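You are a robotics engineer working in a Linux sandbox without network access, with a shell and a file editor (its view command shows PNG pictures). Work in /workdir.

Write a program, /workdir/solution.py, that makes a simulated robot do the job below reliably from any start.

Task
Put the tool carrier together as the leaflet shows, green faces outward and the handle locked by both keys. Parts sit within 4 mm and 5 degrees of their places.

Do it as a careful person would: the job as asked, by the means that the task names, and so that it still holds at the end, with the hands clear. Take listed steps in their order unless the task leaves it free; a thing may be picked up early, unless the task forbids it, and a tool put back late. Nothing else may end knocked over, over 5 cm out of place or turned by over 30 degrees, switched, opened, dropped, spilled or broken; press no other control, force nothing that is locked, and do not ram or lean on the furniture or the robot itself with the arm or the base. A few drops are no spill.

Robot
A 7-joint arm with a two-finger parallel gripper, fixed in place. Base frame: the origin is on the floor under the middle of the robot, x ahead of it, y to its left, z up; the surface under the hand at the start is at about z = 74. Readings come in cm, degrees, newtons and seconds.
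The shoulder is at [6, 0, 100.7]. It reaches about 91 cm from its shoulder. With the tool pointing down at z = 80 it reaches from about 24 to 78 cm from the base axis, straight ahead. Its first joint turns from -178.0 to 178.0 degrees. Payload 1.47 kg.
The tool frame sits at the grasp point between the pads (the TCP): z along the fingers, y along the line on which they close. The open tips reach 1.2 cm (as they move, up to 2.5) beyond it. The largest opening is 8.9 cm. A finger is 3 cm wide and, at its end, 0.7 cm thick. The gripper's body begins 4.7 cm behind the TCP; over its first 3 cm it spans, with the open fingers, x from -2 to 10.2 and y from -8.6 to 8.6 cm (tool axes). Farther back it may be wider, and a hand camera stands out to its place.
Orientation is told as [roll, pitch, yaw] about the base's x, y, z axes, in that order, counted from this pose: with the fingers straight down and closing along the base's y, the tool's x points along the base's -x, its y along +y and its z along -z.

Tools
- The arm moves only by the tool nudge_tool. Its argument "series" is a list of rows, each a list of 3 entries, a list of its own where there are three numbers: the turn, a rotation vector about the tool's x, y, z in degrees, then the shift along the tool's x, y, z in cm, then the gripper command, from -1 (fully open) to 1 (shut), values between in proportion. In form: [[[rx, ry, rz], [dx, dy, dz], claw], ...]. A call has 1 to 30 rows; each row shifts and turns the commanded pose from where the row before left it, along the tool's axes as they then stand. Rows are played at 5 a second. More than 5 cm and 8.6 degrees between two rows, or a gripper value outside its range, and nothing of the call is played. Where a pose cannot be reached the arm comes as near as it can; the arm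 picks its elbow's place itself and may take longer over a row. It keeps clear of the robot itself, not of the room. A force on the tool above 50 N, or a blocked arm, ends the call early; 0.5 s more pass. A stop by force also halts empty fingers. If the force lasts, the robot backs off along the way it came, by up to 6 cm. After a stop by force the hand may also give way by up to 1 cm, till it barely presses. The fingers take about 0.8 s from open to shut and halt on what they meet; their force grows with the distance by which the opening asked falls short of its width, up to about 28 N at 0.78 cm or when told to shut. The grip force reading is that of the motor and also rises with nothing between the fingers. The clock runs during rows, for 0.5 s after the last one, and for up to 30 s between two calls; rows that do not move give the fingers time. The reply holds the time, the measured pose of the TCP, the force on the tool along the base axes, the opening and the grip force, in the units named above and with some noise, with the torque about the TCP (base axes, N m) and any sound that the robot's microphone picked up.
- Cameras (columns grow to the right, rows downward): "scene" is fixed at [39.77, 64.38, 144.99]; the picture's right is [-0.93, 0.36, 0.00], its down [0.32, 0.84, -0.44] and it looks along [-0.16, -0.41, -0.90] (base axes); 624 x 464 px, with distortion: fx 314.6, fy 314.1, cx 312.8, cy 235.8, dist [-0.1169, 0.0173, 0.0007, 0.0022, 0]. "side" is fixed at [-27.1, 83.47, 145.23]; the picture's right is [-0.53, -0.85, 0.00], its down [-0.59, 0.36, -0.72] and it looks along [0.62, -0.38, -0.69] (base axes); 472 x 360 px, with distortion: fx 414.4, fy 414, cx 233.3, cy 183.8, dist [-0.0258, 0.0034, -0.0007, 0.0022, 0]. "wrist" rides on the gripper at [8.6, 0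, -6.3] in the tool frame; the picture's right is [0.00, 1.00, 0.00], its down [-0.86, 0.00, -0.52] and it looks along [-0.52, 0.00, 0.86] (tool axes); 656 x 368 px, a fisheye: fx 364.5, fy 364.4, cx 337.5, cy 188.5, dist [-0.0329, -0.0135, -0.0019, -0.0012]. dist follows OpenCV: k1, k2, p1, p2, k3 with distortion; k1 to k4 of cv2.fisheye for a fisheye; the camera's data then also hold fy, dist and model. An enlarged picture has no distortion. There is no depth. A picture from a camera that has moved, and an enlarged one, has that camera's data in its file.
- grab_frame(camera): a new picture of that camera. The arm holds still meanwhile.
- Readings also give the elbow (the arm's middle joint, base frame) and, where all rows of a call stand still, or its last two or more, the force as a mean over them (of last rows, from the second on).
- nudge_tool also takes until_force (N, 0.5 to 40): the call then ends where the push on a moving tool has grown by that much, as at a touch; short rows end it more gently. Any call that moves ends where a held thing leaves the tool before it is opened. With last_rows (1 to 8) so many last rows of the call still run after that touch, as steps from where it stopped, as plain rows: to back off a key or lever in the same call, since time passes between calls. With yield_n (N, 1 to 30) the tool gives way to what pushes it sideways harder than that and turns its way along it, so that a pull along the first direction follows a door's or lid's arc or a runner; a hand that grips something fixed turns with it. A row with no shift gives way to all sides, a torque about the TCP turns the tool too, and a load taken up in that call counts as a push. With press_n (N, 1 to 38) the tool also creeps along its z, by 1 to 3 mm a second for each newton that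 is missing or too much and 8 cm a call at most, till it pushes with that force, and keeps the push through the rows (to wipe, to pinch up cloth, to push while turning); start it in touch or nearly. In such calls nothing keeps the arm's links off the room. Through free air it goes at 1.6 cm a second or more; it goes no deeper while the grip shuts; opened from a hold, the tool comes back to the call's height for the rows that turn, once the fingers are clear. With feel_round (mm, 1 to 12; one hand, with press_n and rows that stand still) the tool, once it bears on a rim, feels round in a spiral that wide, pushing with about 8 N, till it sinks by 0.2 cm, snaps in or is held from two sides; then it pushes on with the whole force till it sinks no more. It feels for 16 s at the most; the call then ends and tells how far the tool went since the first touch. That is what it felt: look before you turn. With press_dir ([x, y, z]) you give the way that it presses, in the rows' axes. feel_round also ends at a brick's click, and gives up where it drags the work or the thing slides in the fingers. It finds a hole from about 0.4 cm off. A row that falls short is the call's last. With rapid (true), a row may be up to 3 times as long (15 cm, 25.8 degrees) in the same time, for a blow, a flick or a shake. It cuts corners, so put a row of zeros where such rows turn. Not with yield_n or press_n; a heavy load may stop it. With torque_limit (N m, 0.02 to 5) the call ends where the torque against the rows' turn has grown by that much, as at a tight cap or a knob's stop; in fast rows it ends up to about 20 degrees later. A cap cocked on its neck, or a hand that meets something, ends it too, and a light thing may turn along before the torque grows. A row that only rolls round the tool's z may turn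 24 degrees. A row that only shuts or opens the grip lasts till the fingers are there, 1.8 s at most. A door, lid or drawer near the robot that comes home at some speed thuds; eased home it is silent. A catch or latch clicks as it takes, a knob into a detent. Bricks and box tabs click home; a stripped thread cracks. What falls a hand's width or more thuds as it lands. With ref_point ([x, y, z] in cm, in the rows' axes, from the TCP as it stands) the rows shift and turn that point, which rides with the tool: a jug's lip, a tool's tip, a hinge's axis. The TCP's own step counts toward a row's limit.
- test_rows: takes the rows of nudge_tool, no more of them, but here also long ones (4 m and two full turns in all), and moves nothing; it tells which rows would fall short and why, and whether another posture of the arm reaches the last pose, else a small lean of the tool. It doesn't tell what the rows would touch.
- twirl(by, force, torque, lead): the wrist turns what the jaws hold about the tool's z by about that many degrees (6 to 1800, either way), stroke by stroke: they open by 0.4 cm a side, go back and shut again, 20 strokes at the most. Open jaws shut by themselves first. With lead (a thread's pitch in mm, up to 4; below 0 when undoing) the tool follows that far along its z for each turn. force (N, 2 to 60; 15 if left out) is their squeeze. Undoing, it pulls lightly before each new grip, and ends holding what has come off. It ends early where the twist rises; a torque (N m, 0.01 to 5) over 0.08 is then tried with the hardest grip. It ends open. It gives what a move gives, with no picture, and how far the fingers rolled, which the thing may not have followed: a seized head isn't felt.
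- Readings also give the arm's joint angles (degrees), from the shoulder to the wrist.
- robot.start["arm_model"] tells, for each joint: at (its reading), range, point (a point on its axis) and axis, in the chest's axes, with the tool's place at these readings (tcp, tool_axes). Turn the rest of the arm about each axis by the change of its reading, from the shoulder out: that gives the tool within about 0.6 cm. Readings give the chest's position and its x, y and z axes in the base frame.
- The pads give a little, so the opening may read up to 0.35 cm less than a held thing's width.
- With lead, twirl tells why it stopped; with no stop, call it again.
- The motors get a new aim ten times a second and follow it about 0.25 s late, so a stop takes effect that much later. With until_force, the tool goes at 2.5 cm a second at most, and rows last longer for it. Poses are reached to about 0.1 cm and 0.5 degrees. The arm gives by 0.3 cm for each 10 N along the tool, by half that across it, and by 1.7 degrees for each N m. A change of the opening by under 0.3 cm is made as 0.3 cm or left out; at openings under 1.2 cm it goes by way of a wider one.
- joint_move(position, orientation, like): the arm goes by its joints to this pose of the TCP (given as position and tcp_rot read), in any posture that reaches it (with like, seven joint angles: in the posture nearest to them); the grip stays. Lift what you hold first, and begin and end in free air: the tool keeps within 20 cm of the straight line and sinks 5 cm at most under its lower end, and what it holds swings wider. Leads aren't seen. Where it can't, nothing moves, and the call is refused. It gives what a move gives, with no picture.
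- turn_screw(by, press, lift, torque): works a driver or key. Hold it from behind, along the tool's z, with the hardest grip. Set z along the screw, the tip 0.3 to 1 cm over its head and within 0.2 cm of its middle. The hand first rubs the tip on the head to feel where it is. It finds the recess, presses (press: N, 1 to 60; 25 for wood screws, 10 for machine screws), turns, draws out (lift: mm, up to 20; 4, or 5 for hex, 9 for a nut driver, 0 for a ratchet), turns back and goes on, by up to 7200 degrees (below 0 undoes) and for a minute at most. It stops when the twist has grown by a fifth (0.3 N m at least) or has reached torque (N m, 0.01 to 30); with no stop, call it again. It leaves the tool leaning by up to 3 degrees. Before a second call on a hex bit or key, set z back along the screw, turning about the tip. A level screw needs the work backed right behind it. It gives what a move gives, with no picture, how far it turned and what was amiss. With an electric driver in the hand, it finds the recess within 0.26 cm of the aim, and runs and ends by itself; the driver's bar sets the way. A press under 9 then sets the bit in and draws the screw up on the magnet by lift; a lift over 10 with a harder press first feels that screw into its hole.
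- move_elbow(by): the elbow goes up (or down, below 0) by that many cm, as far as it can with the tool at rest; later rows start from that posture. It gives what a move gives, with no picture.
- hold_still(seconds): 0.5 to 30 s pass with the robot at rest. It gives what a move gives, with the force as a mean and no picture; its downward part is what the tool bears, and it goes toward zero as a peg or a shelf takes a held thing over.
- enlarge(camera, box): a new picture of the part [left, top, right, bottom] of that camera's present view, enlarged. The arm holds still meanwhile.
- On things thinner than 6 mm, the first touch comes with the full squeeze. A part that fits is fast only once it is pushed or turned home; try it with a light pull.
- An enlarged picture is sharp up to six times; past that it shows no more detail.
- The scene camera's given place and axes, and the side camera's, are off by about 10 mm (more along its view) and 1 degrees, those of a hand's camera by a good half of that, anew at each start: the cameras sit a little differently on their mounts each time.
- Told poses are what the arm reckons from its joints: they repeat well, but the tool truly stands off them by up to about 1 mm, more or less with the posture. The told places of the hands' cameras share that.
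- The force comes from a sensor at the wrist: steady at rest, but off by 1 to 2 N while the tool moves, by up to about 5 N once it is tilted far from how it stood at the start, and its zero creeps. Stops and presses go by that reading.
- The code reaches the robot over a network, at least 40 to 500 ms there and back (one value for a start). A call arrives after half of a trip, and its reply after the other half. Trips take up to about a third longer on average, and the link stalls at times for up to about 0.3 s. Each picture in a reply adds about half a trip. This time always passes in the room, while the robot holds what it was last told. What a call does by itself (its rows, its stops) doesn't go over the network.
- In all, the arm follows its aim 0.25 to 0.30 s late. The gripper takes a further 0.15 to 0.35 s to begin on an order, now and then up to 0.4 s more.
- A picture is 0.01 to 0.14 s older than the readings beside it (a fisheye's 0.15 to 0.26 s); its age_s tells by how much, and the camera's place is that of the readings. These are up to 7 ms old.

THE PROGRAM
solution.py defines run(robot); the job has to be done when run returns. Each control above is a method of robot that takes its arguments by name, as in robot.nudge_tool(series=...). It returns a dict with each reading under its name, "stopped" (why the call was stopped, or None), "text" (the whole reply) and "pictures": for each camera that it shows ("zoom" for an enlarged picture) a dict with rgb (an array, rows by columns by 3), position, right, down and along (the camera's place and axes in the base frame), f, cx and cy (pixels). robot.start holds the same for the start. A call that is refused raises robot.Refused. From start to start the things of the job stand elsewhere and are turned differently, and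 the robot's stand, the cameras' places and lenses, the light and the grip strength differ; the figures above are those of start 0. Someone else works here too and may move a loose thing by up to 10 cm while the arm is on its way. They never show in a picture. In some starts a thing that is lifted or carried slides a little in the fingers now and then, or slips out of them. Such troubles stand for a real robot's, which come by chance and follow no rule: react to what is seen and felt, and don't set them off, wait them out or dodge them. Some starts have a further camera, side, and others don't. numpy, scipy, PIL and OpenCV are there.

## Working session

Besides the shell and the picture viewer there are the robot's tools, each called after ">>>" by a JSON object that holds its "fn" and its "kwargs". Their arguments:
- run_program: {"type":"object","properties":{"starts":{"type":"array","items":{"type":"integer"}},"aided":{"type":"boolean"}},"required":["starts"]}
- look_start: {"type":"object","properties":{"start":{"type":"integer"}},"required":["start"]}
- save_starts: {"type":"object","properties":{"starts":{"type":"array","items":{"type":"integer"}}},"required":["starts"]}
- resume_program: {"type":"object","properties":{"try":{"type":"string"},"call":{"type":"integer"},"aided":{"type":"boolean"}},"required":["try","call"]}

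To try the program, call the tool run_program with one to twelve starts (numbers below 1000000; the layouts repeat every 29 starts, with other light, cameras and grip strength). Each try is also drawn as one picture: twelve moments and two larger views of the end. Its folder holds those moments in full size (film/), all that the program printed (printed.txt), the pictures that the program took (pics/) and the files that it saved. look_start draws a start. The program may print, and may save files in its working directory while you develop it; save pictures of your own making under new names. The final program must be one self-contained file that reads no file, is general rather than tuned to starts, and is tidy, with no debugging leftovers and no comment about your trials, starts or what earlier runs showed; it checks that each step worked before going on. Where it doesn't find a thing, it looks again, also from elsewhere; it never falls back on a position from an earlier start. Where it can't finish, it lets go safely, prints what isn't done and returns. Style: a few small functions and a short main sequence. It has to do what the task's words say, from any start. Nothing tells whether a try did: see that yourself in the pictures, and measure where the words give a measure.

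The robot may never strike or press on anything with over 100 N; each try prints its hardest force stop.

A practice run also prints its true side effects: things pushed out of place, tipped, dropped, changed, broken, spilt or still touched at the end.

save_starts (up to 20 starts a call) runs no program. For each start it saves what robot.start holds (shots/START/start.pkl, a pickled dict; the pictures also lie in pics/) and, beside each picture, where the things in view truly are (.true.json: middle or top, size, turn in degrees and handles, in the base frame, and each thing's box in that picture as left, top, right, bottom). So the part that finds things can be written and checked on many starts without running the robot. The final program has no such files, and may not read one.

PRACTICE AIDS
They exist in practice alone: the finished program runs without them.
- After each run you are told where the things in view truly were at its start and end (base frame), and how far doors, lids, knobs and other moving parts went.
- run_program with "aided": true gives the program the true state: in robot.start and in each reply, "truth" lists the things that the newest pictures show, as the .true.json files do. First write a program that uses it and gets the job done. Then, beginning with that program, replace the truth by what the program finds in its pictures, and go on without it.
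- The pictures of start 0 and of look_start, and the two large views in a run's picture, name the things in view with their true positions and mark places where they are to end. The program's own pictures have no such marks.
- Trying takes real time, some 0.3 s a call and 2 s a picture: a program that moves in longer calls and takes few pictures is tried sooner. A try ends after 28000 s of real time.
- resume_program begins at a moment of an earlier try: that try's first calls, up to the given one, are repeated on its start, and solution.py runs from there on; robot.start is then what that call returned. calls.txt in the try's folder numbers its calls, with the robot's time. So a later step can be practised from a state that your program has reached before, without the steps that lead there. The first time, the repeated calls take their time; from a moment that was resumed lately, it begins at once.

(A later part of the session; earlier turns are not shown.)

```bash
cd /workdir; sed -n 371,700p src/60_work.py
```

```text
    note_inspect(bench, views, before)  # dev
    snapshot(bench, "inspect")
    return views


def sits_right(bench, views):
    """Whether the views show the latest part down in its seat."""
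    part = bench.built[-1]
    if part.shape is not END:
        refit([part], shift(*part.middle()) @ turn(z=heading(part.pose[:, 0])), np.array(PLAY[part.shape]),
              [0, 0.8, 0.8, 0, 4, 0], views, bench.parts, drift=0.6)
    return likeness(part, views, bench.parts) > 0.4 and seated(bench, len(bench.built) - 1)


def inspect(bench):
    """Checks the latest part; if that seems amiss, it looks again from elsewhere."""
    latest, expected = bench.built[-1], inv(bench.built[0].pose) @ bench.built[-1].pose
    views = survey(bench)
    if not sits_right(bench, views):
        latest.pose = bench.built[0].pose @ expected
        if not sits_right(bench, views + survey(bench, ((-75, 20), (0, 15), (75, 20)))):
            bench.built.pop()
            raise Trouble(f"the {latest.name} does not sit in its place")


# ---------------------------------------------------------------- the steps

def spanning(a, b, height):
    """The level frame midway between two points whose x axis runs from the first to the second."""
    return shift(*(a + b)[:2] / 2, height) @ turn(z=heading(b - a))


def carrier_frame(bench):
    if len(bench.built) < 2:
        return bench.built[0].pose @ inv(STEPS[0][1]) if bench.built else bench.site
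    first, second = bench.built[:2]
    return spanning(first.point(), second.point(), first.pose[2, 3])


def seat(bench, step):
    """Where a step's part belongs, going by the parts that are to hold it."""
    (name, place), built = STEPS[step], bench.built
    x, y, z = place[:3, 3]
    height = carrier_frame(bench)[2, 3] + z if built else TABLE
    if name == "side":
        return spanning(built[0].point(-y, 0, 3.2), built[1].point(y, 0, 3.2), height) @ (SAME if y < 0 else REVERSED)
    if name == "divider":
        return spanning(built[5].point(x, 0, 6.4), built[6].point(-x, 0, 6.4), height)
    if name == "bit holder":
        return spanning(built[7].point(z=3.5), built[8].point(z=3.5), height)
    if name == "handle bar":
        return spanning(built[0].point(z=12.8), built[1].point(z=12.8), height)
    if name == "key":
        bar, end = built[10], built[int(x > 0)]
        slot = bar.point(x * np.sign(bar.pose[:3, 0] @ carrier_frame(bench)[:3, 0]), 0, 2.2)
        return shift(*(slot + end.point(0, -1.16, 13.9))[:2] / 2, height) @ turn(z=heading(bar.pose[:, 0]) + 90)
    return carrier_frame(bench) @ place


def seated(bench, step):
    """Whether a step's part is down in its seat; ends and slats may still need a shift sideways."""
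    part = bench.built[step]
    off = untwist(inv(seat(bench, step)) @ part.pose)[:3]
    tilt = np.degrees(np.arccos(min(1, part.pose[2, 2])))
    return abs(off[2]) < 0.3 and norm(off[:2]) < (1.0 if part.shape in (END, SLAT) else 0.35) and tilt < 4.5


def clear_site(bench, name):
    """Moves aside the parts that lie where the carrier is to stand, but for one of this name."""
    for _ in range(10):
        parts = in_the_way(carrier_frame(bench), bench.loose())
        wanted = [p for p in parts if p.name == name][:1]
        if len(parts) == len(wanted):
            return
        tidy(bench, next(p for p in parts if p not in wanted))


def stand_end(bench, step):
    """Stands an end at the site, the second one a little wide to let the slats in."""
    ends = bench.loose("end")
    for end in ends * 4:
        if not upright(end.pose):
            tidy(bench, end)
    if step == 0:
        first, bench.site = choose_site(bench.parts, bench.clutter, bench.bare)
        ends = [first]
    clear_site(bench, "end")
    place = seat(bench, step) @ shift(y=-ROOM * step)
    part = fetch(bench, ends, place)
    set_down(bench, place)
    bench.built.append(part)


def push_slat(bench, side):
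    """Pushes an outer slat in, with the shut fingers, where it leaves a side no room."""
    arm = bench.arm
    for limit in (4.56, 4.64):
        frame = carrier_frame(bench)
        edge = np.max(side * apply(inv(frame), clouds(bench.built[2:5]))[:, 1])
        note("push_slat", edge)
        if edge < limit:
            return
        inward = shift(*-1.62 * side * frame[:3, 1])
        options = [frame @ shift(0, 6.6 * side, 2.1 + tip_depth(0)) @ flip @ DOWN @ shift(x)
                   for flip in (SAME, REVERSED) for x in (0, -1, -2, -3)]
        tool = min(options, key=lambda T: strain(T, 0, bench.points(), 1.0) + strain(inward @ T, 0, clouds(bench.built[:2]), 1.0))
        bench.travel(shift(z=8) @ tool, 0)
        bench.moved(arm.go(tool, 0.5, until_force=5))
        arm.go(inward @ tool, 0.15, until_force=5)
        bench.moved(arm.play(line(arm.pose, tool, 0.7) + line(tool, shift(z=8) @ tool)))
        survey(bench)


def true_end(bench, room, tolerance):
    """Shifts the second end until it stands square with the first and at the right distance."""
    arm, (first, second) = bench.arm, bench.built[:2]
    for _ in range(4):
        place = first.pose @ inv(STEPS[0][1]) @ STEPS[1][1] @ shift(y=-room)
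        off = untwist(inv(place) @ second.pose)
        note("true_end", off)
        if abs(off[0]) < 1.5 * tolerance and abs(off[1]) + 0.08 * abs(off[5]) < tolerance:
            return
        grip = best_grip(second, place, bench.points(second))
        bench.travel(shift(z=5) @ second.pose @ grip.pose, grip.opening)
        bench.moved(arm.go(shift(z=1) @ second.pose @ grip.pose, 1.5))
        bench.moved(arm.go(second.pose @ grip.pose, 0.5))
        grasp(bench, second, grip)
        bench.held = None
        arm.go(shift(z=0.15) @ place @ inv(bench.in_hand), 0.1)
        arm.go(shift(z=-0.05) @ place @ inv(bench.in_hand), 0.15, until_force=3)
        bench.held, second.pose = second, place
        let_go(bench, 3)
        for slat in bench.built[2:]:
            slat.pose = shift(*-(inv(carrier_frame(bench)) @ slat.pose)[0, 3] * carrier_frame(bench)[:3, 0]) @ slat.pose
        survey(bench)
    raise Trouble("the ends do not stand square")


# Per part, above its seat: the heights of two looks, the last just clear of its guides, and the height where they have it.
STAGES = {SLAT: (16.0, 2.2, 1.3), SIDE: (9.0, 3.5, 2.1), DIVIDER: (6.0, 4.15, 3.0), HOLDER: (3.0, 1.4, 0.5), KEY: (6.5, 3.4, 2.6)}


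def insert(bench, step, flip, aside, above, margin):
    """Brings the held part down towards its seat, looking twice on the way; tells whether its guides have it."""
    high, low, guided = STAGES[bench.held.shape]
    past_end = shift(*0.3 * (bench.held.shape is KEY) * unit(STEPS[step][1][0, 3] * carrier_frame(bench)[:3, 0]))
    bench.travel(shift(z=high) @ aside @ seat(bench, step) @ flip @ inv(bench.in_hand))
    measure(bench, margin)
    place = past_end @ aside @ seat(bench, step) @ flip
    bring(bench, shift(z=high - 0.5) @ place)
    if lower(bench, shift(z=low + 0.8) @ place, 0.5, sways=()) > 0.8:
        return False
    measure(bench, margin)
    place = aside @ seat(bench, step) @ flip
    bring(bench, shift(z=low + 0.4) @ place)
    bring(bench, shift(z=low) @ place)
    sways = () if bench.held.shape is SLAT else (0.12, 0.22, 0.35)
    return lower(bench, shift(z=above or -0.06) @ place, 0.15 if low > 2 else 0.08, sways) < guided


def press_home(bench, part):
    """Presses on the top of a part that was let go above its seat."""
    arm, grip = bench.arm, best_grip(part, part.pose, bench.points(part))
    tool = shift(z=part.shape.size[2] - GRIPS[part.shape][1] - 0.1) @ part.pose @ grip.pose
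    bench.travel(shift(z=4.5) @ tool, 0)
    arm.go(tool, 0.3, until_force=8)
    bench.moved(arm.go(shift(z=4.5) @ tool, 1.0))


def drop_in(bench, step):
    """Lowers a slat, side, divider, bit holder or key into its seat; an outer slat comes down wide and is moved in."""
    name, place = STEPS[step]
    outward = np.sign(place[1, 3]) * (name == "slat") * carrier_frame(bench)[:3, 1]
    tips, above = (0.75, 0.8) if outward.any() else (None, 0.0)
    part = fetch(bench, bench.loose(name), shift(z=above) @ seat(bench, step), tips)
    flip = bench.grip.flip
    for margin in (15, 2):
        if insert(bench, step, flip, shift(*0.45 * outward), above, margin):
            break
        withdraw(bench)
    else:
        raise Trouble(f"the {name} did not go in")
    if outward.any():
        bring(bench, shift(z=bench.held.pose[2, 3] - seat(bench, step)[2, 3]) @ seat(bench, step) @ flip, 0.1)
    short = part.pose[2, 3] - seat(bench, step)[2, 3]
    part.pose = seat(bench, step) @ flip
    bench.built.append(part)
    let_go(bench, 3)
    if short > 0.25 and name != "slat":
        press_home(bench, part)


# Offsets of the bar's tip, sideways and upwards, that are tried in turn where it catches.
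TIP_OFFSETS = ((0, 0), (0, 0.15), (0, -0.15), (0, 0.3), (0, -0.3))
# How far the bar is from its place when it enters the first hole, and the second.
MOUTHS = 22.0, 3.4


def slide_bar(bench, back, length, aside, gently):
    """Shifts the held bar aside and slides it on by this length; tells whether something holds it back."""
    arm, before = bench.arm, bench.arm.force
    aim = shift(*aside - back * (aside @ back + 0.12 * np.sign(length))) @ arm.aim
    goal = shift(*-back * (length + (aim - arm.pose)[:3, 3] @ back)) @ aim
    stopped = arm.play([aim] + line(aim, goal, 0.1 if gently else 0.3), rest=3, until_force=2.2 if gently else 5)
    bench.moved()
    note("  slide", length, aside, "force", (arm.force - before) @ back, arm.force - before, bench.arm.reply["torque"], bool(stopped))
    return bool(stopped) or (arm.force - before) @ back > 1.2


def wobble_bar(bench, back, length):
    """Eases the held bar on by this length while its tip wanders round in the mouth of a hole."""
    pivot = shift(*bench.held.middle() + 6 * back) @ turn(z=heading(back))
    moves = [twist([-length * t, 0, 0, 0, 0.9 * np.sin(6 * np.pi * t), 0.9 * np.sin(8 * np.pi * t)]) for t in np.arange(1, 28) / 27]
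    stopped = bench.arm.play([pivot @ move @ inv(pivot) @ bench.arm.pose for move in moves], rest=3, until_force=7)
    bench.moved()
    note("  wobble", length, bench.arm.force, bool(stopped))


def line_up(bench, home, short, offset, push):
    """Points the held bar along its way, about the first hole once it is in that; gives the shift that is left over."""
    bar, tail, (y, z) = bench.held, np.sign(bench.grip.pose[0, 3]), offset
    if short > MOUTHS[0] - 0.45:
        spot = np.array([-12 * tail, 0, 1.1])
        goal = apply(home, spot + [tail * short, y, z])
    else:
        spot = np.array([tail * (BALANCE - short), 0, 1.1])
        goal = bar.point(*spot) + np.clip(0.04 * push, -0.2, 0.2)
        home = home @ turn(0, 6 * z * tail, -6 * y * tail)
    if short > MOUTHS[1] and max(norm(goal - bar.point(*spot)) / 0.15, gap(home, bar.pose)[1] / 0.45) > 1:
        bring(bench, shift(*goal - apply(home, spot)) @ home, 0.4, rest=3)
    return np.clip(goal - bar.point(*spot), -0.15, 0.15)


def feed_bar(bench, mouth, stops):
    """Slides the held bar from stop to stop; where it catches at the mouth of a hole, it is drawn back and tried aside."""
    arm, bar, tail = bench.arm, bench.held, np.sign(bench.grip.pose[0, 3])
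    caught, catches, free = False, 0, arm.force
    for _ in range(24):
        measure(bench)
        home = seat(bench, len(bench.built))
        home = home @ (SAME if home[:3, 0] @ bar.pose[:3, 0] > 0 else REVERSED)
        back, short = tail * home[:3, 0], tail * (inv(home) @ bar.pose)[0, 3]
        if abs(short - stops[-1]) < 0.12:
            bar.pose = home @ shift(tail * short, 0, -0.04)
            return
        if caught and -0.45 < short - mouth < 1.25:
            catches += 1
            if catches == 2 * len(TIP_OFFSETS):
                break
            if catches % 2:
                wobble_bar(bench, back, short - mouth + 1)
                continue
            slide_bar(bench, back, short - mouth - 1.3, np.zeros(3), False)
            short = mouth + 1.3
        stop = next((stop for stop in stops if stop < short - 0.3), stops[-1])
        note("  bar", short, stop, caught, catches, arm.force - free)
        aside = line_up(bench, home, short, TIP_OFFSETS[catches // 2], arm.force - free)
        free = arm.force if short > MOUTHS[0] else free
        caught = slide_bar(bench, back, tail * (inv(home) @ bar.pose)[0, 3] - stop, aside, short > mouth > stop)
    raise Trouble("the handle bar catches in a hole")


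def tail_grip(bench, bar):
    """The best grip on the end of the bar that sticks out of the carrier."""
    out = (bar.middle() - carrier_frame(bench)[:3, 3]) @ bar.pose[:3, 0]
    options = [Grip(cost + sum(strain(bar.pose @ shift(x) @ by_tail(grip), 3.8, bench.points(bar), 0.7) for x in (0, -out)),
                    by_tail(grip), width, 3.8, 0, SAME) for cost, grip, width in standing_grips(BAR, None) if grip[0, 3] * out > 0]
    return min(options, key=lambda option: option.cost)


def thread_bar(bench, step):
    """Feeds the bar into the first end until it balances there, then takes it by its tail and feeds it home."""
    bar = bench.loose("handle bar")[0]
    if abs(bar.middle()[2] - seat(bench, step)[2, 3] - 1.1) > 0.8 or not upright(bar.pose):
        fetch(bench, [bar], seat(bench, step))
        start = seat(bench, step) @ bench.grip.flip @ shift(np.sign(bench.grip.pose[0, 3]) * SLIDE)
        bench.travel(start @ inv(bench.in_hand))
        feed_bar(bench, MOUTHS[0], (21.3, 15.0, BALANCE))
        let_go(bench, 2)
    take(bench, bar, tail_grip(bench, bar))
    feed_bar(bench, MOUTHS[1], (4.7, 2.7, 1.3, 0.0))
    bench.built.append(bar)
    let_go(bench, 3)


def do_step(bench, step):
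    """Does one step of the leaflet and checks it."""
    name = STEPS[step][0]
    if len(bench.loose(name)) < 1 + (step == 0):
        raise Trouble(f"the {name} was not found")
    if step > 1:
        clear_site(bench, name)
    if step == 2:
        true_end(bench, ROOM, 0.2)
    if step == 5:
        true_end(bench, 0.0, 0.13)
    if name == "side":
        push_slat(bench, np.sign(STEPS[step][1][1, 3]))
    {"end": stand_end, "handle bar": thread_bar}.get(name, drop_in)(bench, step)
    inspect(bench)


PATIENCE = 20


def assemble(bench):
    """Goes through the leaflet; after a trouble it frees the hand, takes stock anew and carries on."""
    for attempt in range(PATIENCE):
        try:
            take_stock(bench, attempt)
            while len(bench.built) < len(STEPS):
                save(bench)  # dev
                do_step(bench, len(bench.built))
            return
        except Trouble as trouble:
            print(f"Step {len(bench.built) + 1}: {trouble}.")
            troubled(bench, trouble)  # dev
            free_hand(bench)


def run(robot):
    bench = Bench(robot)
    assemble(bench)
    left = [name for name, _ in STEPS[len(bench.built):]]
    print("Not done: " + ", ".join(left) if left else "The tool carrier is together and its handle is locked.")
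```

```bash
cd /workdir; for s in 5 20; do echo "=== $s"; grep -E "TROUBLE|DEVDROP|STOCK|^pick|parking|hemmed|drag|hunt|  grip|^site|^ends|missing" runs/045_start$s/log.txt | cut -c1-190 | head -110; done
```

```text
=== 5
mount [-0.21 -0.05  0.17 -0.36  0.51 -0.19] 14 missing []
site 3.13 8.00 [59.51 24.86] 144.92 0
ends [((8.0), (0.0))]
pick end 0.00 [ 0.    0.   13.53] [0. 0. 1.] 3.40 0 [ 64.43  55.92  87.53 -14.86  -0.01   0.01]
  grip 1.41 1.40 [-0.3  0.3  0. ]
DEVDROP end 2 [ 30.12  50.27 110.05]
TROUBLE 0 the end slipped out of the fingers
hunt [('side', (0.87)), ('end', (0.76)), ('handle bar', (0.59))]
hunt [('side', (0.66)), ('handle bar', (0.88))]
hunt [('side', (0.55))]
mount [-0.19 -0.02  0.11 -0.33  0.48 -0.21] 14 missing []
  STOCK side [ 8.73 57.09 76.45] [0.   0.82 0.58] err 0.17 tilt 54.74 54
  STOCK end [23.77 56.61 76.71] [-0.03  0.99  0.13] err 0.13 tilt 82.32 82
  STOCK side [-5.82 55.39 91.49] [ 1.   -0.02  0.04] err 20.96 tilt 87.67 54
parking end 4.72
pick end 0.84 [ 0.    1.28 11.6 ] [-0.03  0.99  0.13] 8.88 0 [  75.86   61.31   77.83 -121.58    5.68   -5.42]
  grip 3.37 7.12 [-0.6  0.8  2.4]
TROUBLE 0 the end is not in the fingers
hunt [('side', (0.84)), ('end', (0.82))]
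mount [-0.2  -0.01  0.12 -0.32  0.51 -0.18] 14 missing []
  STOCK side [ 8.77 57.14 76.47] [0.   0.82 0.58] err 0.19 tilt 54.74 54
  STOCK side [24.44 60.93 74.65] [ 0. -1. -0.] err 0.16 tilt 90.00 90
  STOCK end [27.11 52.82 76.31] [-0.    1.    0.09] err 0.25 tilt 84.59 84
parking end 5.17
pick end 0.63 [ 0.    1.28 11.6 ] [-0.    1.    0.09] 8.88 0 [71.78 58.7  77.27 61.46  4.68 -2.73]
  grip 5.96 7.12 [-0.4 -0.8  2.6]
TROUBLE 0 the end is not in the fingers
hunt [('end', (0.81))]
mount [-0.22 -0.03  0.15 -0.36  0.53 -0.18] 14 missing []
  STOCK side [ 8.77 57.1  76.44] [0.   0.82 0.58] err 0.20 tilt 54.75 54
  STOCK side [24.3  60.79 74.65] [ 0. -1. -0.] err 0.12 tilt 90.01 90
  STOCK end [29.25 50.79 75.42] [-0.  1. -0.] err 0.19 tilt 90.00 90
parking end 4.58
pick end 0.53 [ 0.    1.28 11.6 ] [-0.  1. -0.] 8.88 0 [69.17 57.57 75.99 63.53 -0.    0.  ]
  grip 5.57 7.12 [-1.3  0.5  5.5]
TROUBLE 0 the end is not in the fingers
hunt [('end', (0.78))]
mount [-0.21 -0.03  0.12 -0.33  0.52 -0.19] 14 missing []
  STOCK side [ 8.76 57.09 76.43] [0.   0.82 0.58] err 0.19 tilt 54.75 54
  STOCK side [24.29 60.79 74.66] [-0. -1. -0.] err 0.11 tilt 90.01 90
  STOCK end [32.45 47.61 75.44] [ 0.  1. -0.] err 0.11 tilt 90.01 90
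parking end 4.12
pick end 0.05 [ 0.    1.28 11.6 ] [ 0.  1. -0.] 8.88 0 [  64.96   55.85   76.01 -111.65   -0.01    0.01]
  grip 4.44 7.12 [-1.5  0.2  7.1]
TROUBLE 0 the end is not in the fingers
hunt [('end', (0.82))]
mount [-0.17 -0.05  0.18 -0.38  0.47 -0.21] 14 missing []
  STOCK side [ 8.76 57.12 76.4 ] [0.   0.82 0.58] err 0.18 tilt 54.76 54
  STOCK side [24.3  60.82 74.64] [-0. -1. -0.] err 0.11 tilt 90.01 90
  STOCK end [35.3  44.61 75.4 ] [-0.  1.  0.] err 0.13 tilt 90.00 90
parking end 3.51
pick end 0.05 [ 0.    1.28 11.6 ] [-0.  1.  0.] 8.88 0 [  60.89   54.51   75.98 -108.13    0.     -0.  ]
  grip 4.55 7.12 [-1.9 -0.2  2.8]
TROUBLE 0 the end is not in the fingers
hunt [('end', (0.81))]
mount [-0.18 -0.03  0.14 -0.33  0.48 -0.2 ] 14 missing []
  STOCK side [ 8.73 57.14 76.36] [0.   0.82 0.58] err 0.15 tilt 54.76 54
  STOCK side [24.28 60.84 74.62] [-0. -1. -0.] err 0.10 tilt 90.01 90
  STOCK end [38.06 41.58 75.39] [0. 1. 0.] err 0.20 tilt 89.99 90
parking end 3.24
pick end 0.05 [ 0.    1.28 11.6 ] [0. 1. 0.] 8.88 0 [56.72 53.31 75.96 76.42  0.01 -0.  ]
  grip 2.44 7.12 [-0.5  0.1  3.8]
TROUBLE 0 the end is not in the fingers
hunt [('end', (0.79))]
mount [-0.21 -0.01  0.15 -0.32  0.51 -0.19] 14 missing []
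  STOCK side [ 8.75 57.12 76.36] [0.   0.82 0.58] err 0.18 tilt 54.77 54
  STOCK side [24.3  60.82 74.63] [-0. -1. -0.] err 0.11 tilt 90.01 90
  STOCK end [41.73 38.08 75.44] [-0.  1. -0.] err 0.18 tilt 90.01 90
parking end 3.07
pick end 0.27 [ 0.    1.28 11.6 ] [-0.  1. -0.] 8.02 0 [ 51.27  52.67  76.01 -98.62  -0.01   0.  ]
  grip 5.08 7.12 [-1.3  0.5  2.1]
TROUBLE 0 the end is not in the fingers
hunt [('end', (0.81))]
mount [-0.21 -0.05  0.18 -0.35  0.52 -0.18] 14 missing []
  STOCK side [ 8.74 57.14 76.32] [0.   0.82 0.58] err 0.17 tilt 54.78 54
  STOCK side [24.3  60.84 74.62] [-0. -1. -0.] err 0.11 tilt 90.02 90
  STOCK end [43.93 35.83 75.38] [0. 1. 0.] err 0.15 tilt 89.99 90
parking end 3.22
pick end 0.29 [ 0.    1.28 11.6 ] [0. 1. 0.] 8.02 0 [ 47.86  52.35  75.96 -94.63   0.01   0.  ]
  grip 5.61 7.12 [-2.5  0.2  6.4]
TROUBLE 0 the end is not in the fingers
hunt [('end', (0.81))]
mount [-0.21 -0.04  0.15 -0.34  0.52 -0.18] 14 missing []
  STOCK side [ 8.74 57.13 76.34] [0.   0.82 0.58] err 0.17 tilt 54.78 54
  STOCK side [24.3  60.83 74.62] [-0. -1. -0.] err 0.10 tilt 90.02 90
  STOCK end [45.69 34.08 75.42] [ 0.  1. -0.] err 0.15 tilt 90.01 90
parking end 3.29
pick end 0.27 [ 0.    1.28 11.6 ] [ 0.  1. -0.] 8.02 0 [ 45.14  52.21  76.   -90.81  -0.01   0.  ]
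  grip 5.17 7.12 [-3.  -1.9  8.1]
TROUBLE 0 the end is not in the fingers
hunt [('end', (0.81))]
mount [-0.2  -0.02  0.18 -0.34  0.51 -0.18] 14 missing []
  STOCK side [ 8.76 57.11 76.32] [0.   0.82 0.58] err 0.20 tilt 54.79 54
  STOCK side [24.3  60.8  74.61] [-0. -1. -0.] err 0.11 tilt 90.03 90
  STOCK end [48.63 31.2  75.4 ] [0. 1. 0.] err 0.17 tilt 90.00 90
parking end 3.24
pick end 0.05 [ 0.    1.28 11.6 ] [0. 1. 0.] 8.88 0 [ 40.63  52.33  75.98 -85.35   0.     0.  ]
  grip 6.12 7.12 [-3.1  0.1  3.2]
TROUBLE 0 the end is not in the fingers
hunt [('end', (0.82))]
mount [-0.23 -0.05  0.17 -0.34  0.54 -0.17] 14 missing []
  STOCK side [ 8.72 57.14 76.31] [0.   0.82 0.58] err 0.16 tilt 54.80 54
  STOCK side [24.27 60.85 74.6 ] [-0. -1. -0.] err 0.09 tilt 90.03 90
  STOCK end [49.78 30.15 75.38] [0. 1. 0.] err 0.19 tilt 89.99 90
parking end 3.31
pick end 0.05 [ 0.    1.28 11.6 ] [0. 1. 0.] 8.88 0 [ 38.94  52.48  75.96 -82.75   0.     0.  ]
  grip 5.72 7.12 [-2.  -0.4  5.4]
TROUBLE 0 the end is not in the fingers
hunt [('end', (0.78))]
mount [-0.23 -0.04  0.17 -0.34  0.54 -0.17] 14 missing []
=== 20
mount [ 0.23 -0.02 -0.26 -0.53  0.24  0.54] 14 missing []
site 4.02 9.10 [49.81 45.97] 146.38 1
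ends [((9.1), (0.1))]
parking slat 7.16
pick slat 0.00 [-4.18  0.    3.04] [-0.  0.  1.] 5.00 0 [ 39.18  71.05  77.02 136.48  -7.58  -7.98]
  grip 3.00 3.00 [-0.4 -0.5  0.2]
DEVDROP slat 1 [60.93 44.92 99.58]
TROUBLE 0 the slat slipped out of the fingers
mount [ 0.22 -0.01 -0.26 -0.52  0.25  0.56] 14 missing []
site 4.75 9.81 [49.81 45.97] 146.38 1
site 4.76 9.82 [63.57 26.8 ] 134.96 2
ends [((9.8), (0.1)), ((9.8), (0.1))]
parking slat 7.07
pick slat 0.07 [4.18 0.   3.04] [-0.  0.  1.] 5.00 0 [ 43.76  66.03  77.03 -46.66   8.     7.55]
  grip 3.00 3.00 [-0.2 -0.3  0.4]
pick end 0.00 [ 0.    0.   13.53] [-0.  0.  1.] 3.40 0 [57.51 64.77 87.51 -9.52 -0.02  0.  ]
  grip 1.40 1.40 [ 0.  -0.2  0.5]
DEVDROP end 9 [48.04 48.68 95.01]
TROUBLE 0 the end slipped out of the fingers
mount [ 0.23  0.06 -0.26 -0.45  0.24  0.54] 14 missing []
site 1.99 8.77 [47.61 47.96] 139.06 0
site 2.25 7.78 [50.87 44.93] 145.04 0
site 2.42 7.97 [45.33 49.86] 151.73 0
ends [((7.8), (0.1)), ((8.0), (0.1)), ((8.8), (0.1))]
pick end 0.00 [ 0.    0.   13.53] [-0. -0.  1.] 3.40 0 [ 52.01  64.1   87.51 -59.06  -0.    -0.01]
  grip 1.40 1.40 [-0.1  0.   0.1]
pick end 0.08 [ 0.86  0.   13.91] [ 0. -0.  1.] 3.40 0 [ 27.58  70.73  87.84 -56.24 -16.6  -11.14]
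  grip 1.40 1.40 [0.1 0.  1.3]
pick slat 0.16 [4.18 0.   3.04] [-0. -0.  1.] 5.00 0 [  15.31   63.99   77.   -161.      3.57  -10.4 ]
  grip 3.00 3.00 [ 0.  -0.3  0.4]
pick slat 0.59 [4.18 0.   3.49] [-0. -0.  1.] 5.00 0 [  24.     62.92   77.48 -151.73    5.21   -9.69]
  grip 3.00 3.00 [-0.1 -0.2  0.5]
pick slat 0.59 [4.18 0.   3.49] [ 0. -0.  1.] 5.00 0 [  28.28   54.48   77.45 -142.47    6.7    -8.73]
  grip 3.00 3.00 [-0.1 -0.1  0.9]
  grip 1.40 1.40 [-0.1  0.2  0.5]
pick side 0.24 [0.   0.   5.68] [0. 0. 1.] 3.20 0 [ 78.13  65.1   79.59 -35.07  -0.02   0.03]
  grip 1.20 1.20 [0.  0.3 0.4]
DEVDROP side 7 [ 28.44  59.48 103.68]
TROUBLE 5 the side slipped out of the fingers
mount [ 0.28  0.02 -0.24 -0.48  0.18  0.53] 14 missing []
pick side 0.26 [0.   0.   5.68] [-0.  0.  1.] 3.20 0 [ 78.35  65.01  79.64 -35.16  -0.01   0.  ]
  grip 1.20 1.20 [ 0.1 -0.1  0.5]
pick side 0.27 [0.   0.   5.68] [-0.  0.  1.] 3.20 0 [ 72.05  61.97  79.58 144.57   0.05   0.  ]
  grip 1.20 1.20 [ 0.2 -0.1  0.3]
pick divider 1.56 [-3.06  0.    4.58] [-0. -0.  1.] 2.80 0 [  61.85   46.58   79.03 -114.35  -22.77   10.31]
  grip 0.80 0.80 [0.2 0.  0.3]
DEVDROP divider 8 [36.9  40.91 96.25]
TROUBLE 7 the divider slipped out of the fingers
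hunt [('divider', (0.9))]
mount [ 0.3  -0.03 -0.2  -0.52  0.16  0.53] 14 missing []
  STOCK divider [38.22 43.79 74.38] [ 0. -1. -0.] err 0.22 tilt 90.00 90
parking divider inf
hemmed divider []
drag divider [37.19 42.39 77.79] [ 3.83 -3.21  0.  ] [ 53.65  52.63  77.79  -0.     0.   -30.  ]
  dragged [41.08 39.21 77.25] [-1.4 -1.2  3.1]
TROUBLE 7 the divider had to be drawn free
hunt [('divider', (0.89))]
mount [ 0.24  0.03 -0.21 -0.47  0.23  0.51] 14 missing []
  STOCK divider [39.1  43.34 74.39] [-0.  1. -0.] err 0.17 tilt 90.00 90
parking divider inf
hemmed divider []
drag divider [38.04 41.96 77.79] [ 3.83 -3.21  0.  ] [ 52.63  52.8   77.79  -0.     0.   -30.  ]
  dragged [41.82 38.65 77.16] [-1.8 -1.2  3.7]
TROUBLE 7 the divider had to be drawn free
hunt [('divider', (0.9))]
mount [ 0.25 -0.05 -0.18 -0.54  0.21  0.52] 14 missing []
  STOCK divider [39.24 43.32 74.38] [-0.  1. -0.] err 0.19 tilt 90.00 90
parking divider inf
hemmed divider []
drag divider [38.19 41.95 77.79] [ 3.83 -3.21  0.  ] [ 52.5   52.87  77.79  -0.     0.   -30.  ]
  dragged [41.97 38.66 77.2 ] [-1.6 -0.7  3.6]
TROUBLE 7 the divider had to be drawn free
hunt [('divider', (0.9))]
mount [ 0.28 -0.01 -0.22 -0.48  0.2   0.58] 14 missing []
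  STOCK divider [39.3  43.31 74.39] [-0.  1. -0.] err 0.15 tilt 90.00 90
parking divider inf
hemmed divider []
drag divider [38.24 41.94 77.79] [ 3.83 -3.21  0.  ] [ 52.45  52.9   77.79  -0.    -0.   -30.  ]
  dragged [42.11 38.71 77.25] [-0.8 -1.1  3.1]
TROUBLE 7 the divider had to be drawn free
hunt [('divider', (0.87))]
mount [ 0.26  0.06 -0.25 -0.44  0.2   0.51] 14 missing []
  STOCK divider [39.3  43.31 74.4 ] [ 0. -1.  0.] err 0.15 tilt 90.00 90
parking divider inf
hemmed divider []
drag divider [38.25 41.93 77.81] [ 3.83 -3.21  0.  ] [ 52.44  52.9   77.81  -0.     0.   -30.  ]
  dragged [42.02 38.66 77.17] [-1.4 -1.   3.3]
TROUBLE 7 the divider had to be drawn free
hunt [('divider', (0.93))]
mount [ 0.26  0.03 -0.22 -0.47  0.21  0.53] 14 missing []
  STOCK divider [39.35 43.28 74.39] [ 0. -1. -0.] err 0.10 tilt 90.00 90
parking divider inf
hemmed divider []
drag divider [38.29 41.91 77.79] [ 3.83 -3.21  0.  ] [ 52.38  52.91  77.79  -0.     0.   -30.  ]
  dragged [42.03 38.58 77.15] [-1.4 -0.1  3.4]
TROUBLE 7 the divider had to be drawn free
hunt [('divider', (0.51))]
mount [ 0.25 -0.08 -0.15 -0.57  0.21  0.52] 13 missing ['divider']
pick divider 1.61 [-3.06  0.    4.58] [-0.  0.  1.] 2.80 0 [  59.51   51.03   79.01 -112.42  -23.1     9.52]
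  grip 0.80 0.80 [0.8 0.5 1. ]
TROUBLE 8 the divider was not found
hunt [('divider', (0.91))]
mount [ 0.29  0.05 -0.26 -0.44  0.17  0.54] 14 missing []
  STOCK divider [39.38 43.28 74.4 ] [ 0. -1.  0.] err 0.19 tilt 90.00 90
parking divider inf
hemmed divider []
drag divider [38.32 41.9  77.8 ] [ 3.83 -3.21  0.  ] [ 52.36  52.92  77.8   -0.     0.   -30.  ]
  dragged [42.1  38.72 77.21] [-1.7 -0.6  3.9]
TROUBLE 8 the divider had to be drawn free
hunt [('divider', (0.85))]
```

```bash
cd /workdir; for s in 18 9; do echo "=== $s"; grep -E "TROUBLE|DEVDROP|STOCK|^pick|parking|hemmed|drag|hunt|^site|^ends" runs/045_start$s/log.txt | cut -c1-150 | head -90; done
```

```text
=== 18
site 4.25 10.35 [48.96 38.21] 131.65 1
site 4.59 8.85 [56.62 20.19] 91.74 2
ends [((8.8), (11.5)), ((10.3), (11.5))]
parking slat 6.13
pick slat 0.00 [-4.18  0.    3.04] [ 0. -0.  1.] 5.00 0 [24.92 53.5  77.04 14.88 -2.83 10.63]
DEVDROP slat 6 [43.97 35.37 87.56]
TROUBLE 0 the slat slipped out of the fingers
site 4.59 8.66 [56.62 20.19] 91.74 2
ends [((8.7), (0.2))]
parking slat 6.78
pick slat 0.00 [4.18 0.   3.04] [ 0. -0.  1.] 5.00 0 [  14.28   54.03   77.03 -140.47    7.     -8.49]
parking slat 7.00
pick slat 0.07 [-4.18  0.    3.04] [ 0. -0.  1.] 5.00 0 [ 34.94  51.29  77.03 -17.32   3.27  10.5 ]
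pick end 0.00 [ 0.    0.   13.53] [-0.  0.  1.] 3.40 0 [ 58.79  59.52  87.53 163.67  -0.02   0.  ]
DEVDROP end 9 [42.85 38.9  97.98]
TROUBLE 0 the end slipped out of the fingers
hunt [('end', (0.83))]
  STOCK end [42.39 52.68 75.88] [-0.09  0.99 -0.05] err 0.15 tilt 93.01 93
parking end 7.50
pick end 1.05 [ 0.    1.28 11.6 ] [-0.09  0.99 -0.05] 8.88 0 [  56.75   67.83   76.24 -158.57   -6.15    0.82]
site 0.97 6.20 [56.62 20.19] 91.74 0
ends [((6.2), (0.2))]
pick end 0.18 [ 1.63  0.   13.93] [-0. -0.  1.] 3.40 0 [ 26.07  71.08  87.91 -74.4  -38.53 -10.76]
pick end 0.00 [ 0.    0.   13.53] [0. 0. 1.] 3.40 0 [ 60.01  61.04  87.53 129.58   0.     0.  ]
pick slat 0.21 [4.18 0.   3.04] [0. 0. 1.] 5.00 0 [ 49.08  52.56  77.03 -63.47   9.84   4.91]
pick slat 0.71 [-4.18  0.    3.49] [-0.  0.  1.] 5.00 0 [ 23.64  40.42  77.48 105.62 -10.59  -2.96]
pick slat 0.84 [4.18 0.   3.49] [0. 0. 1.] 5.00 0 [ 44.45  63.54  77.49 -80.49  10.85   1.82]
pick side 0.22 [0.   0.   5.68] [-0. -0.  1.] 3.20 0 [ 73.13  53.85  79.64 151.13   0.     0.01]
DEVDROP side 4 [24.76 48.23 97.64]
TROUBLE 5 the side slipped out of the fingers
pick side 0.22 [0.44 0.   5.91] [-0.  0.  1.] 3.20 0 [ 72.92  54.5   79.93 150.25   4.97   8.68]
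pick side 0.25 [-0.44  0.    5.91] [0. 0. 1.] 3.20 0 [ 75.2   62.45  79.91 136.21   6.9    7.26]
TROUBLE 6 the side slipped out of the fingers
pick side 0.24 [0.   0.   5.68] [-0.  0.  1.] 3.20 0 [ 74.86  61.93  79.7  -43.83  -0.02   0.02]
pick divider 1.47 [-3.06  0.    4.58] [-0.  0.  1.] 2.80 0 [  62.05   48.59   79.09 -128.13  -19.66   15.43]
DEVDROP divider 2 [ 28.76  42.92 102.23]
TROUBLE 7 the divider slipped out of the fingers
  STOCK divider [61.78 45.78 75.9 ] [ 0.  0. -1.] err 33.75 tilt 180.00 90
pick divider 1.48 [-3.06  0.    4.58] [-0. -0.  1.] 2.80 0 [  65.83   44.9    79.08 -131.86  -18.61   16.68]
TROUBLE 7 the divider is in the way of the fingers
hunt [('divider', (0.89))]
hunt [('divider', (0.72))]
  STOCK divider [61.82 46.3  77.27] [-0.01  0.32 -0.95] err 33.91 tilt 161.17 90
pick divider 1.48 [3.06 0.   4.58] [ 0. -0.  1.] 2.80 0 [  65.8    44.93   79.07 -131.72  -18.66   16.64]
TROUBLE 7 the divider is in the way of the fingers
hunt [('divider', (0.9))]
  STOCK divider [61.81 46.33 77.27] [-0.01  0.32 -0.95] err 33.88 tilt 161.17 90
  STOCK divider [28.63 39.62 76.2 ] [-0.  1. -0.] err 0.14 tilt 90.02 90
parking divider inf
hemmed divider []
drag divider [60.47 45.22 82.22] [-2.5  -4.33  0.  ] [ 39.7   70.8   82.22 -90.    -0.   -30.  ]
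  dragged [58.15 41.08 76.29] [2.6 2.5 3.7]
TROUBLE 7 the divider had to be drawn free
hunt [('divider', (0.79))]
  STOCK divider [28.63 39.62 76.2 ] [-0.  1. -0.] err 0.13 tilt 90.02 90
parking divider inf
hemmed divider ['divider']
parking divider inf
hemmed divider ['divider']
drag divider [25.64 38.19 80.76] [-4.7  -1.71  0.  ] [  62.79   42.94   80.76 -135.      0.      0.  ]
  dragged [20.88 36.34 77.38] [ 0.9 -0.8 -0.8]
TROUBLE 7 the divider had to be drawn free
hunt [('divider', (0.84)), ('key', (0.82))]
hunt [('key', (0.8))]
  STOCK divider [28.43 39.53 76.21] [-0.  1. -0.] err 0.12 tilt 90.02 90
  STOCK key [33.15 31.92 77.2 ] [ 0.01 -0.28  0.96] err 0.12 tilt 16.11 15
  STOCK key [28.75 29.95 77.18] [0.   0.26 0.96] err 0.13 tilt 15.24 15
parking divider inf
hemmed divider ['divider']
parking divider inf
hemmed divider ['divider']
drag divider [25.62 38.24 80.77] [-4.7  -1.71  0.  ] [  62.84   42.98   80.77 -135.      0.      0.  ]
  dragged [20.99 36.5  78.31] [ 0.8 -0.5 -0.9]
TROUBLE 7 the divider had to be drawn free
hunt [('divider', (0.87)), ('key', (0.83))]
hunt [('divider', (0.86)), ('key', (0.78))]
  STOCK divider [27.94 39.34 76.24] [-0.   -1.   -0.02] err 0.08 tilt 90.94 90
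  STOCK key [29.45 30.26 77.15] [-0.01  0.26  0.97] err 0.16 tilt 15.19 15
  STOCK key [33.9  32.2  77.21] [ 0.01 -0.26  0.97] err 0.13 tilt 15.18 15
parking divider inf
hemmed divider ['divider']
parking divider inf
hemmed divider ['divider']
drag divider [25.48 38.21 80.76] [-4.7  -1.71  0.  ] [  62.98   42.89   80.76 -135.      0.      0.  ]
  dragged [20.85 36.5  77.58] [ 1.  -0.6 -1.2]
TROUBLE 7 the divider had to be drawn free
hunt [('divider', (0.84))]
  STOCK divider [27.92 39.35 76.24] [-0.   -1.   -0.02] err 0.14 tilt 90.94 90
  STOCK key [29.43 30.25 77.15] [-0.01  0.26  0.97] err 0.17 tilt 15.19 15
  STOCK key [33.86 32.18 77.21] [ 0.01 -0.26  0.97] err 0.16 tilt 15.18 15
=== 9
site 2.15 8.25 [60.05 33.32] 151.65 0
site 2.32 8.33 [61.55 30.76] 138.98 0
site 3.18 8.86 [62.93 28.13] 96.30 1
ends [((8.3), (0.0)), ((8.3), (0.0)), ((8.9), (0.0))]
pick end 0.00 [ 0.    0.   13.53] [-0.  0.  1.] 3.40 0 [68.93 62.7  87.52 -3.31 -0.01 -0.  ]
DEVDROP end 1 [31.47 55.95 98.02]
TROUBLE 0 the end slipped out of the fingers
site 2.32 8.32 [62.25 29.46] 137.64 0
site 2.55 8.55 [60.82 32.05] 150.31 0
ends [((8.3), (0.0)), ((8.6), (0.0))]
pick end 0.00 [ 0.    0.   13.53] [-0.  0.  1.] 3.40 0 [ 28.39  63.98  87.49 -57.58  -0.01  -0.  ]
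pick end 0.00 [ 0.    0.   13.53] [0. 0. 1.] 3.40 0 [68.97 62.75 87.51 -1.23 -0.01  0.  ]
pick slat 0.12 [4.18 0.   3.04] [-0. -0.  1.] 5.00 0 [ 54.7   61.1   77.02 161.41  -3.51 -10.43]
DEVDROP slat 0 [41.21 50.03 94.39]
TROUBLE 2 the slat slipped out of the fingers
hunt [('slat', (0.84))]
  STOCK slat [37.53 48.63 75.53] [-0. -1.  0.] err 0.13 tilt 90.00 90
pick slat 0.12 [-4.18  0.    3.04] [ 0. -0.  1.] 5.00 0 [ 33.93  41.26  77.03 -30.78   5.63   9.45]
pick slat 0.70 [4.18 0.   3.49] [ 0. -0.  1.] 5.00 0 [  19.53   53.42   77.49 -119.65    9.56   -5.44]
parking slat 8.69
pick slat 2.32 [ 4.23 -1.45  0.7 ] [-0. -1.  0.] 3.40 0 [ 57.26  62.18  76.98   2.89   2.62 -51.93]
TROUBLE 4 the slat is not where it was
hunt [('slat', (0.93))]
  STOCK slat [37.52 48.64 75.52] [0. 1. 0.] err 0.13 tilt 90.00 90
parking slat 8.01
pick slat 2.10 [-2.31  1.55  0.7 ] [0. 1. 0.] 3.40 0 [ 57.17  60.27  77.07   2.97   2.33 -44.94]
parking slat 1.37
pick slat 0.80 [0.66 0.   3.16] [1. 0. 0.] 5.00 0 [  55.56   55.2    83.2  -159.13   16.03  -42.05]
pick slat 0.61 [4.18 0.   3.49] [0. 0. 1.] 5.00 0 [ 66.49  56.92  77.49 -84.14  10.94   1.12]
pick side 0.31 [0.44 0.   5.91] [-0.  0.  1.] 3.20 0 [ 79.16  71.5   79.91 -24.01  -4.1   -9.13]
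DEVDROP side 9 [ 34.75  57.93 103.93]
TROUBLE 5 the side slipped out of the fingers
hunt [('side', (0.8))]
hunt [('side', (0.85))]
  STOCK side [22.86 62.01 75.46] [0.   0.96 0.29] err 0.16 tilt 72.88 72
  STOCK side [16.54 62.2  74.58] [-0. -1. -0.] err 0.14 tilt 90.00 90
parking side 11.87
pick side 0.96 [0.   1.56 3.2 ] [0.   0.96 0.29] 8.40 0 [ 74.45  63.99  76.96 -35.52  13.96  -9.91]
parking side 7.54
pick side 0.80 [-0.31  2.08  3.2 ] [0. 1. 0.] 8.40 0 [ 25.6   47.11  76.68 110.36  42.19  15.65]
parking side 2.37
pick side 0.80 [-0.69  0.    6.03] [-1.  0.  0.] 3.20 0 [ 25.65  46.11  86.09 -73.31 -43.1  -12.93]
pick side 0.24 [0.   0.   5.68] [0. 0. 1.] 3.20 0 [ 26.59  45.5   79.68 -60.     0.     0.  ]
parking side 6.49
pick side 0.80 [-0.31 -2.08  3.2 ] [-0. -1. -0.] 8.40 0 [ 80.58  62.86  76.65 -41.59 -29.87 -33.65]
parking side 1.29
pick side 0.80 [-0.69  0.    6.03] [-1.  0.  0.] 3.20 0 [ 72.05  62.59  86.09  72.44  42.9  -13.58]
pick side 0.24 [0.   0.   5.68] [0. 0. 1.] 3.20 0 [ 78.5   63.5   79.68 140.     0.     0.  ]
pick divider 1.56 [-3.06  0.    4.58] [-0.  0.  1.] 2.80 0 [  75.18   43.92   79.06 -114.51  -22.75   10.37]
DEVDROP divider 2 [ 17.18  42.43 102.16]
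TROUBLE 7 the divider slipped out of the fingers
hunt [('divider', (0.47))]
pick divider 1.54 [-3.06  0.    4.58] [ 0. -0.  1.] 2.80 0 [  72.82   48.3    79.06 -111.96  -23.19    9.35]
TROUBLE 8 the divider was not found
hunt [('divider', (0.53))]
TROUBLE 8 the divider was not found
hunt [('divider', (0.5))]
TROUBLE 8 the divider was not found
  STOCK divider [58.45 50.21 75.9 ] [ 0.  0. -1.] err 23.92 tilt 180.00 0
parking divider inf
hemmed divider []
drag divider [57.2  49.01 80.8 ] [-3.83  3.21  0.  ] [ 43.75  70.87  80.8  -90.     0.   -30.  ]
TROUBLE 8 the divider is not where it was
hunt [('divider', (0.7))]
  STOCK divider [58.39 50.77 77.28] [-0.02  0.33 -0.95] err 24.36 tilt 161.00 0
parking divider inf
hemmed divider []
drag divider [57.15 49.57 82.24] [ 3.83 -3.21  0.  ] [ 44.1   71.22  82.24  -0.    -0.   -30.  ]
  dragged [60.99 46.24 78.88] [-1.5  0.1  1.7]
TROUBLE 8 the divider had to be drawn free
hunt [('divider', (0.72))]
  STOCK divider [60.02 50.36 77.69] [-0.08 -0.31 -0.95] err 23.56 tilt 161.06 0
parking divider inf
hemmed divider []
drag divider [58.76 49.17 82.66] [-0.87 -4.92  0.  ] [ 42.99  72.12  82.66 -90.    -0.   -30.  ]
  dragged [58.02 44.44 79.05] [1.  2.6 3.6]
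TROUBLE 8 the divider had to be drawn free
hunt [('divider', (0.72))]
  STOCK divider [59.54 50.78 77.48] [-0.01  0.31 -0.95] err 24.08 tilt 161.76 0
parking divider inf
hemmed divider []
drag divider [58.28 49.59 82.43] [-3.83 -3.21  0.  ] [ 43.49  72.06  82.43 -45.    -0.   -30.  ]
  dragged [54.57 46.36 76.8 ] [1.6 2.  3.8]
TROUBLE 8 the divider had to be drawn free
hunt [('divider', (0.73))]
  STOCK divider [59.52 50.75 77.62] [-0.    0.32 -0.95] err 24.05 tilt 161.59 0
parking divider inf
hemmed divider []
drag divider [58.26 49.55 82.56] [ 3.83 -3.21  0.  ] [ 43.48  72.02  82.56 -90.    -0.   -30.  ]
  dragged [61.96 46.46 78.15] [-2.8  3.3  4.8]
```

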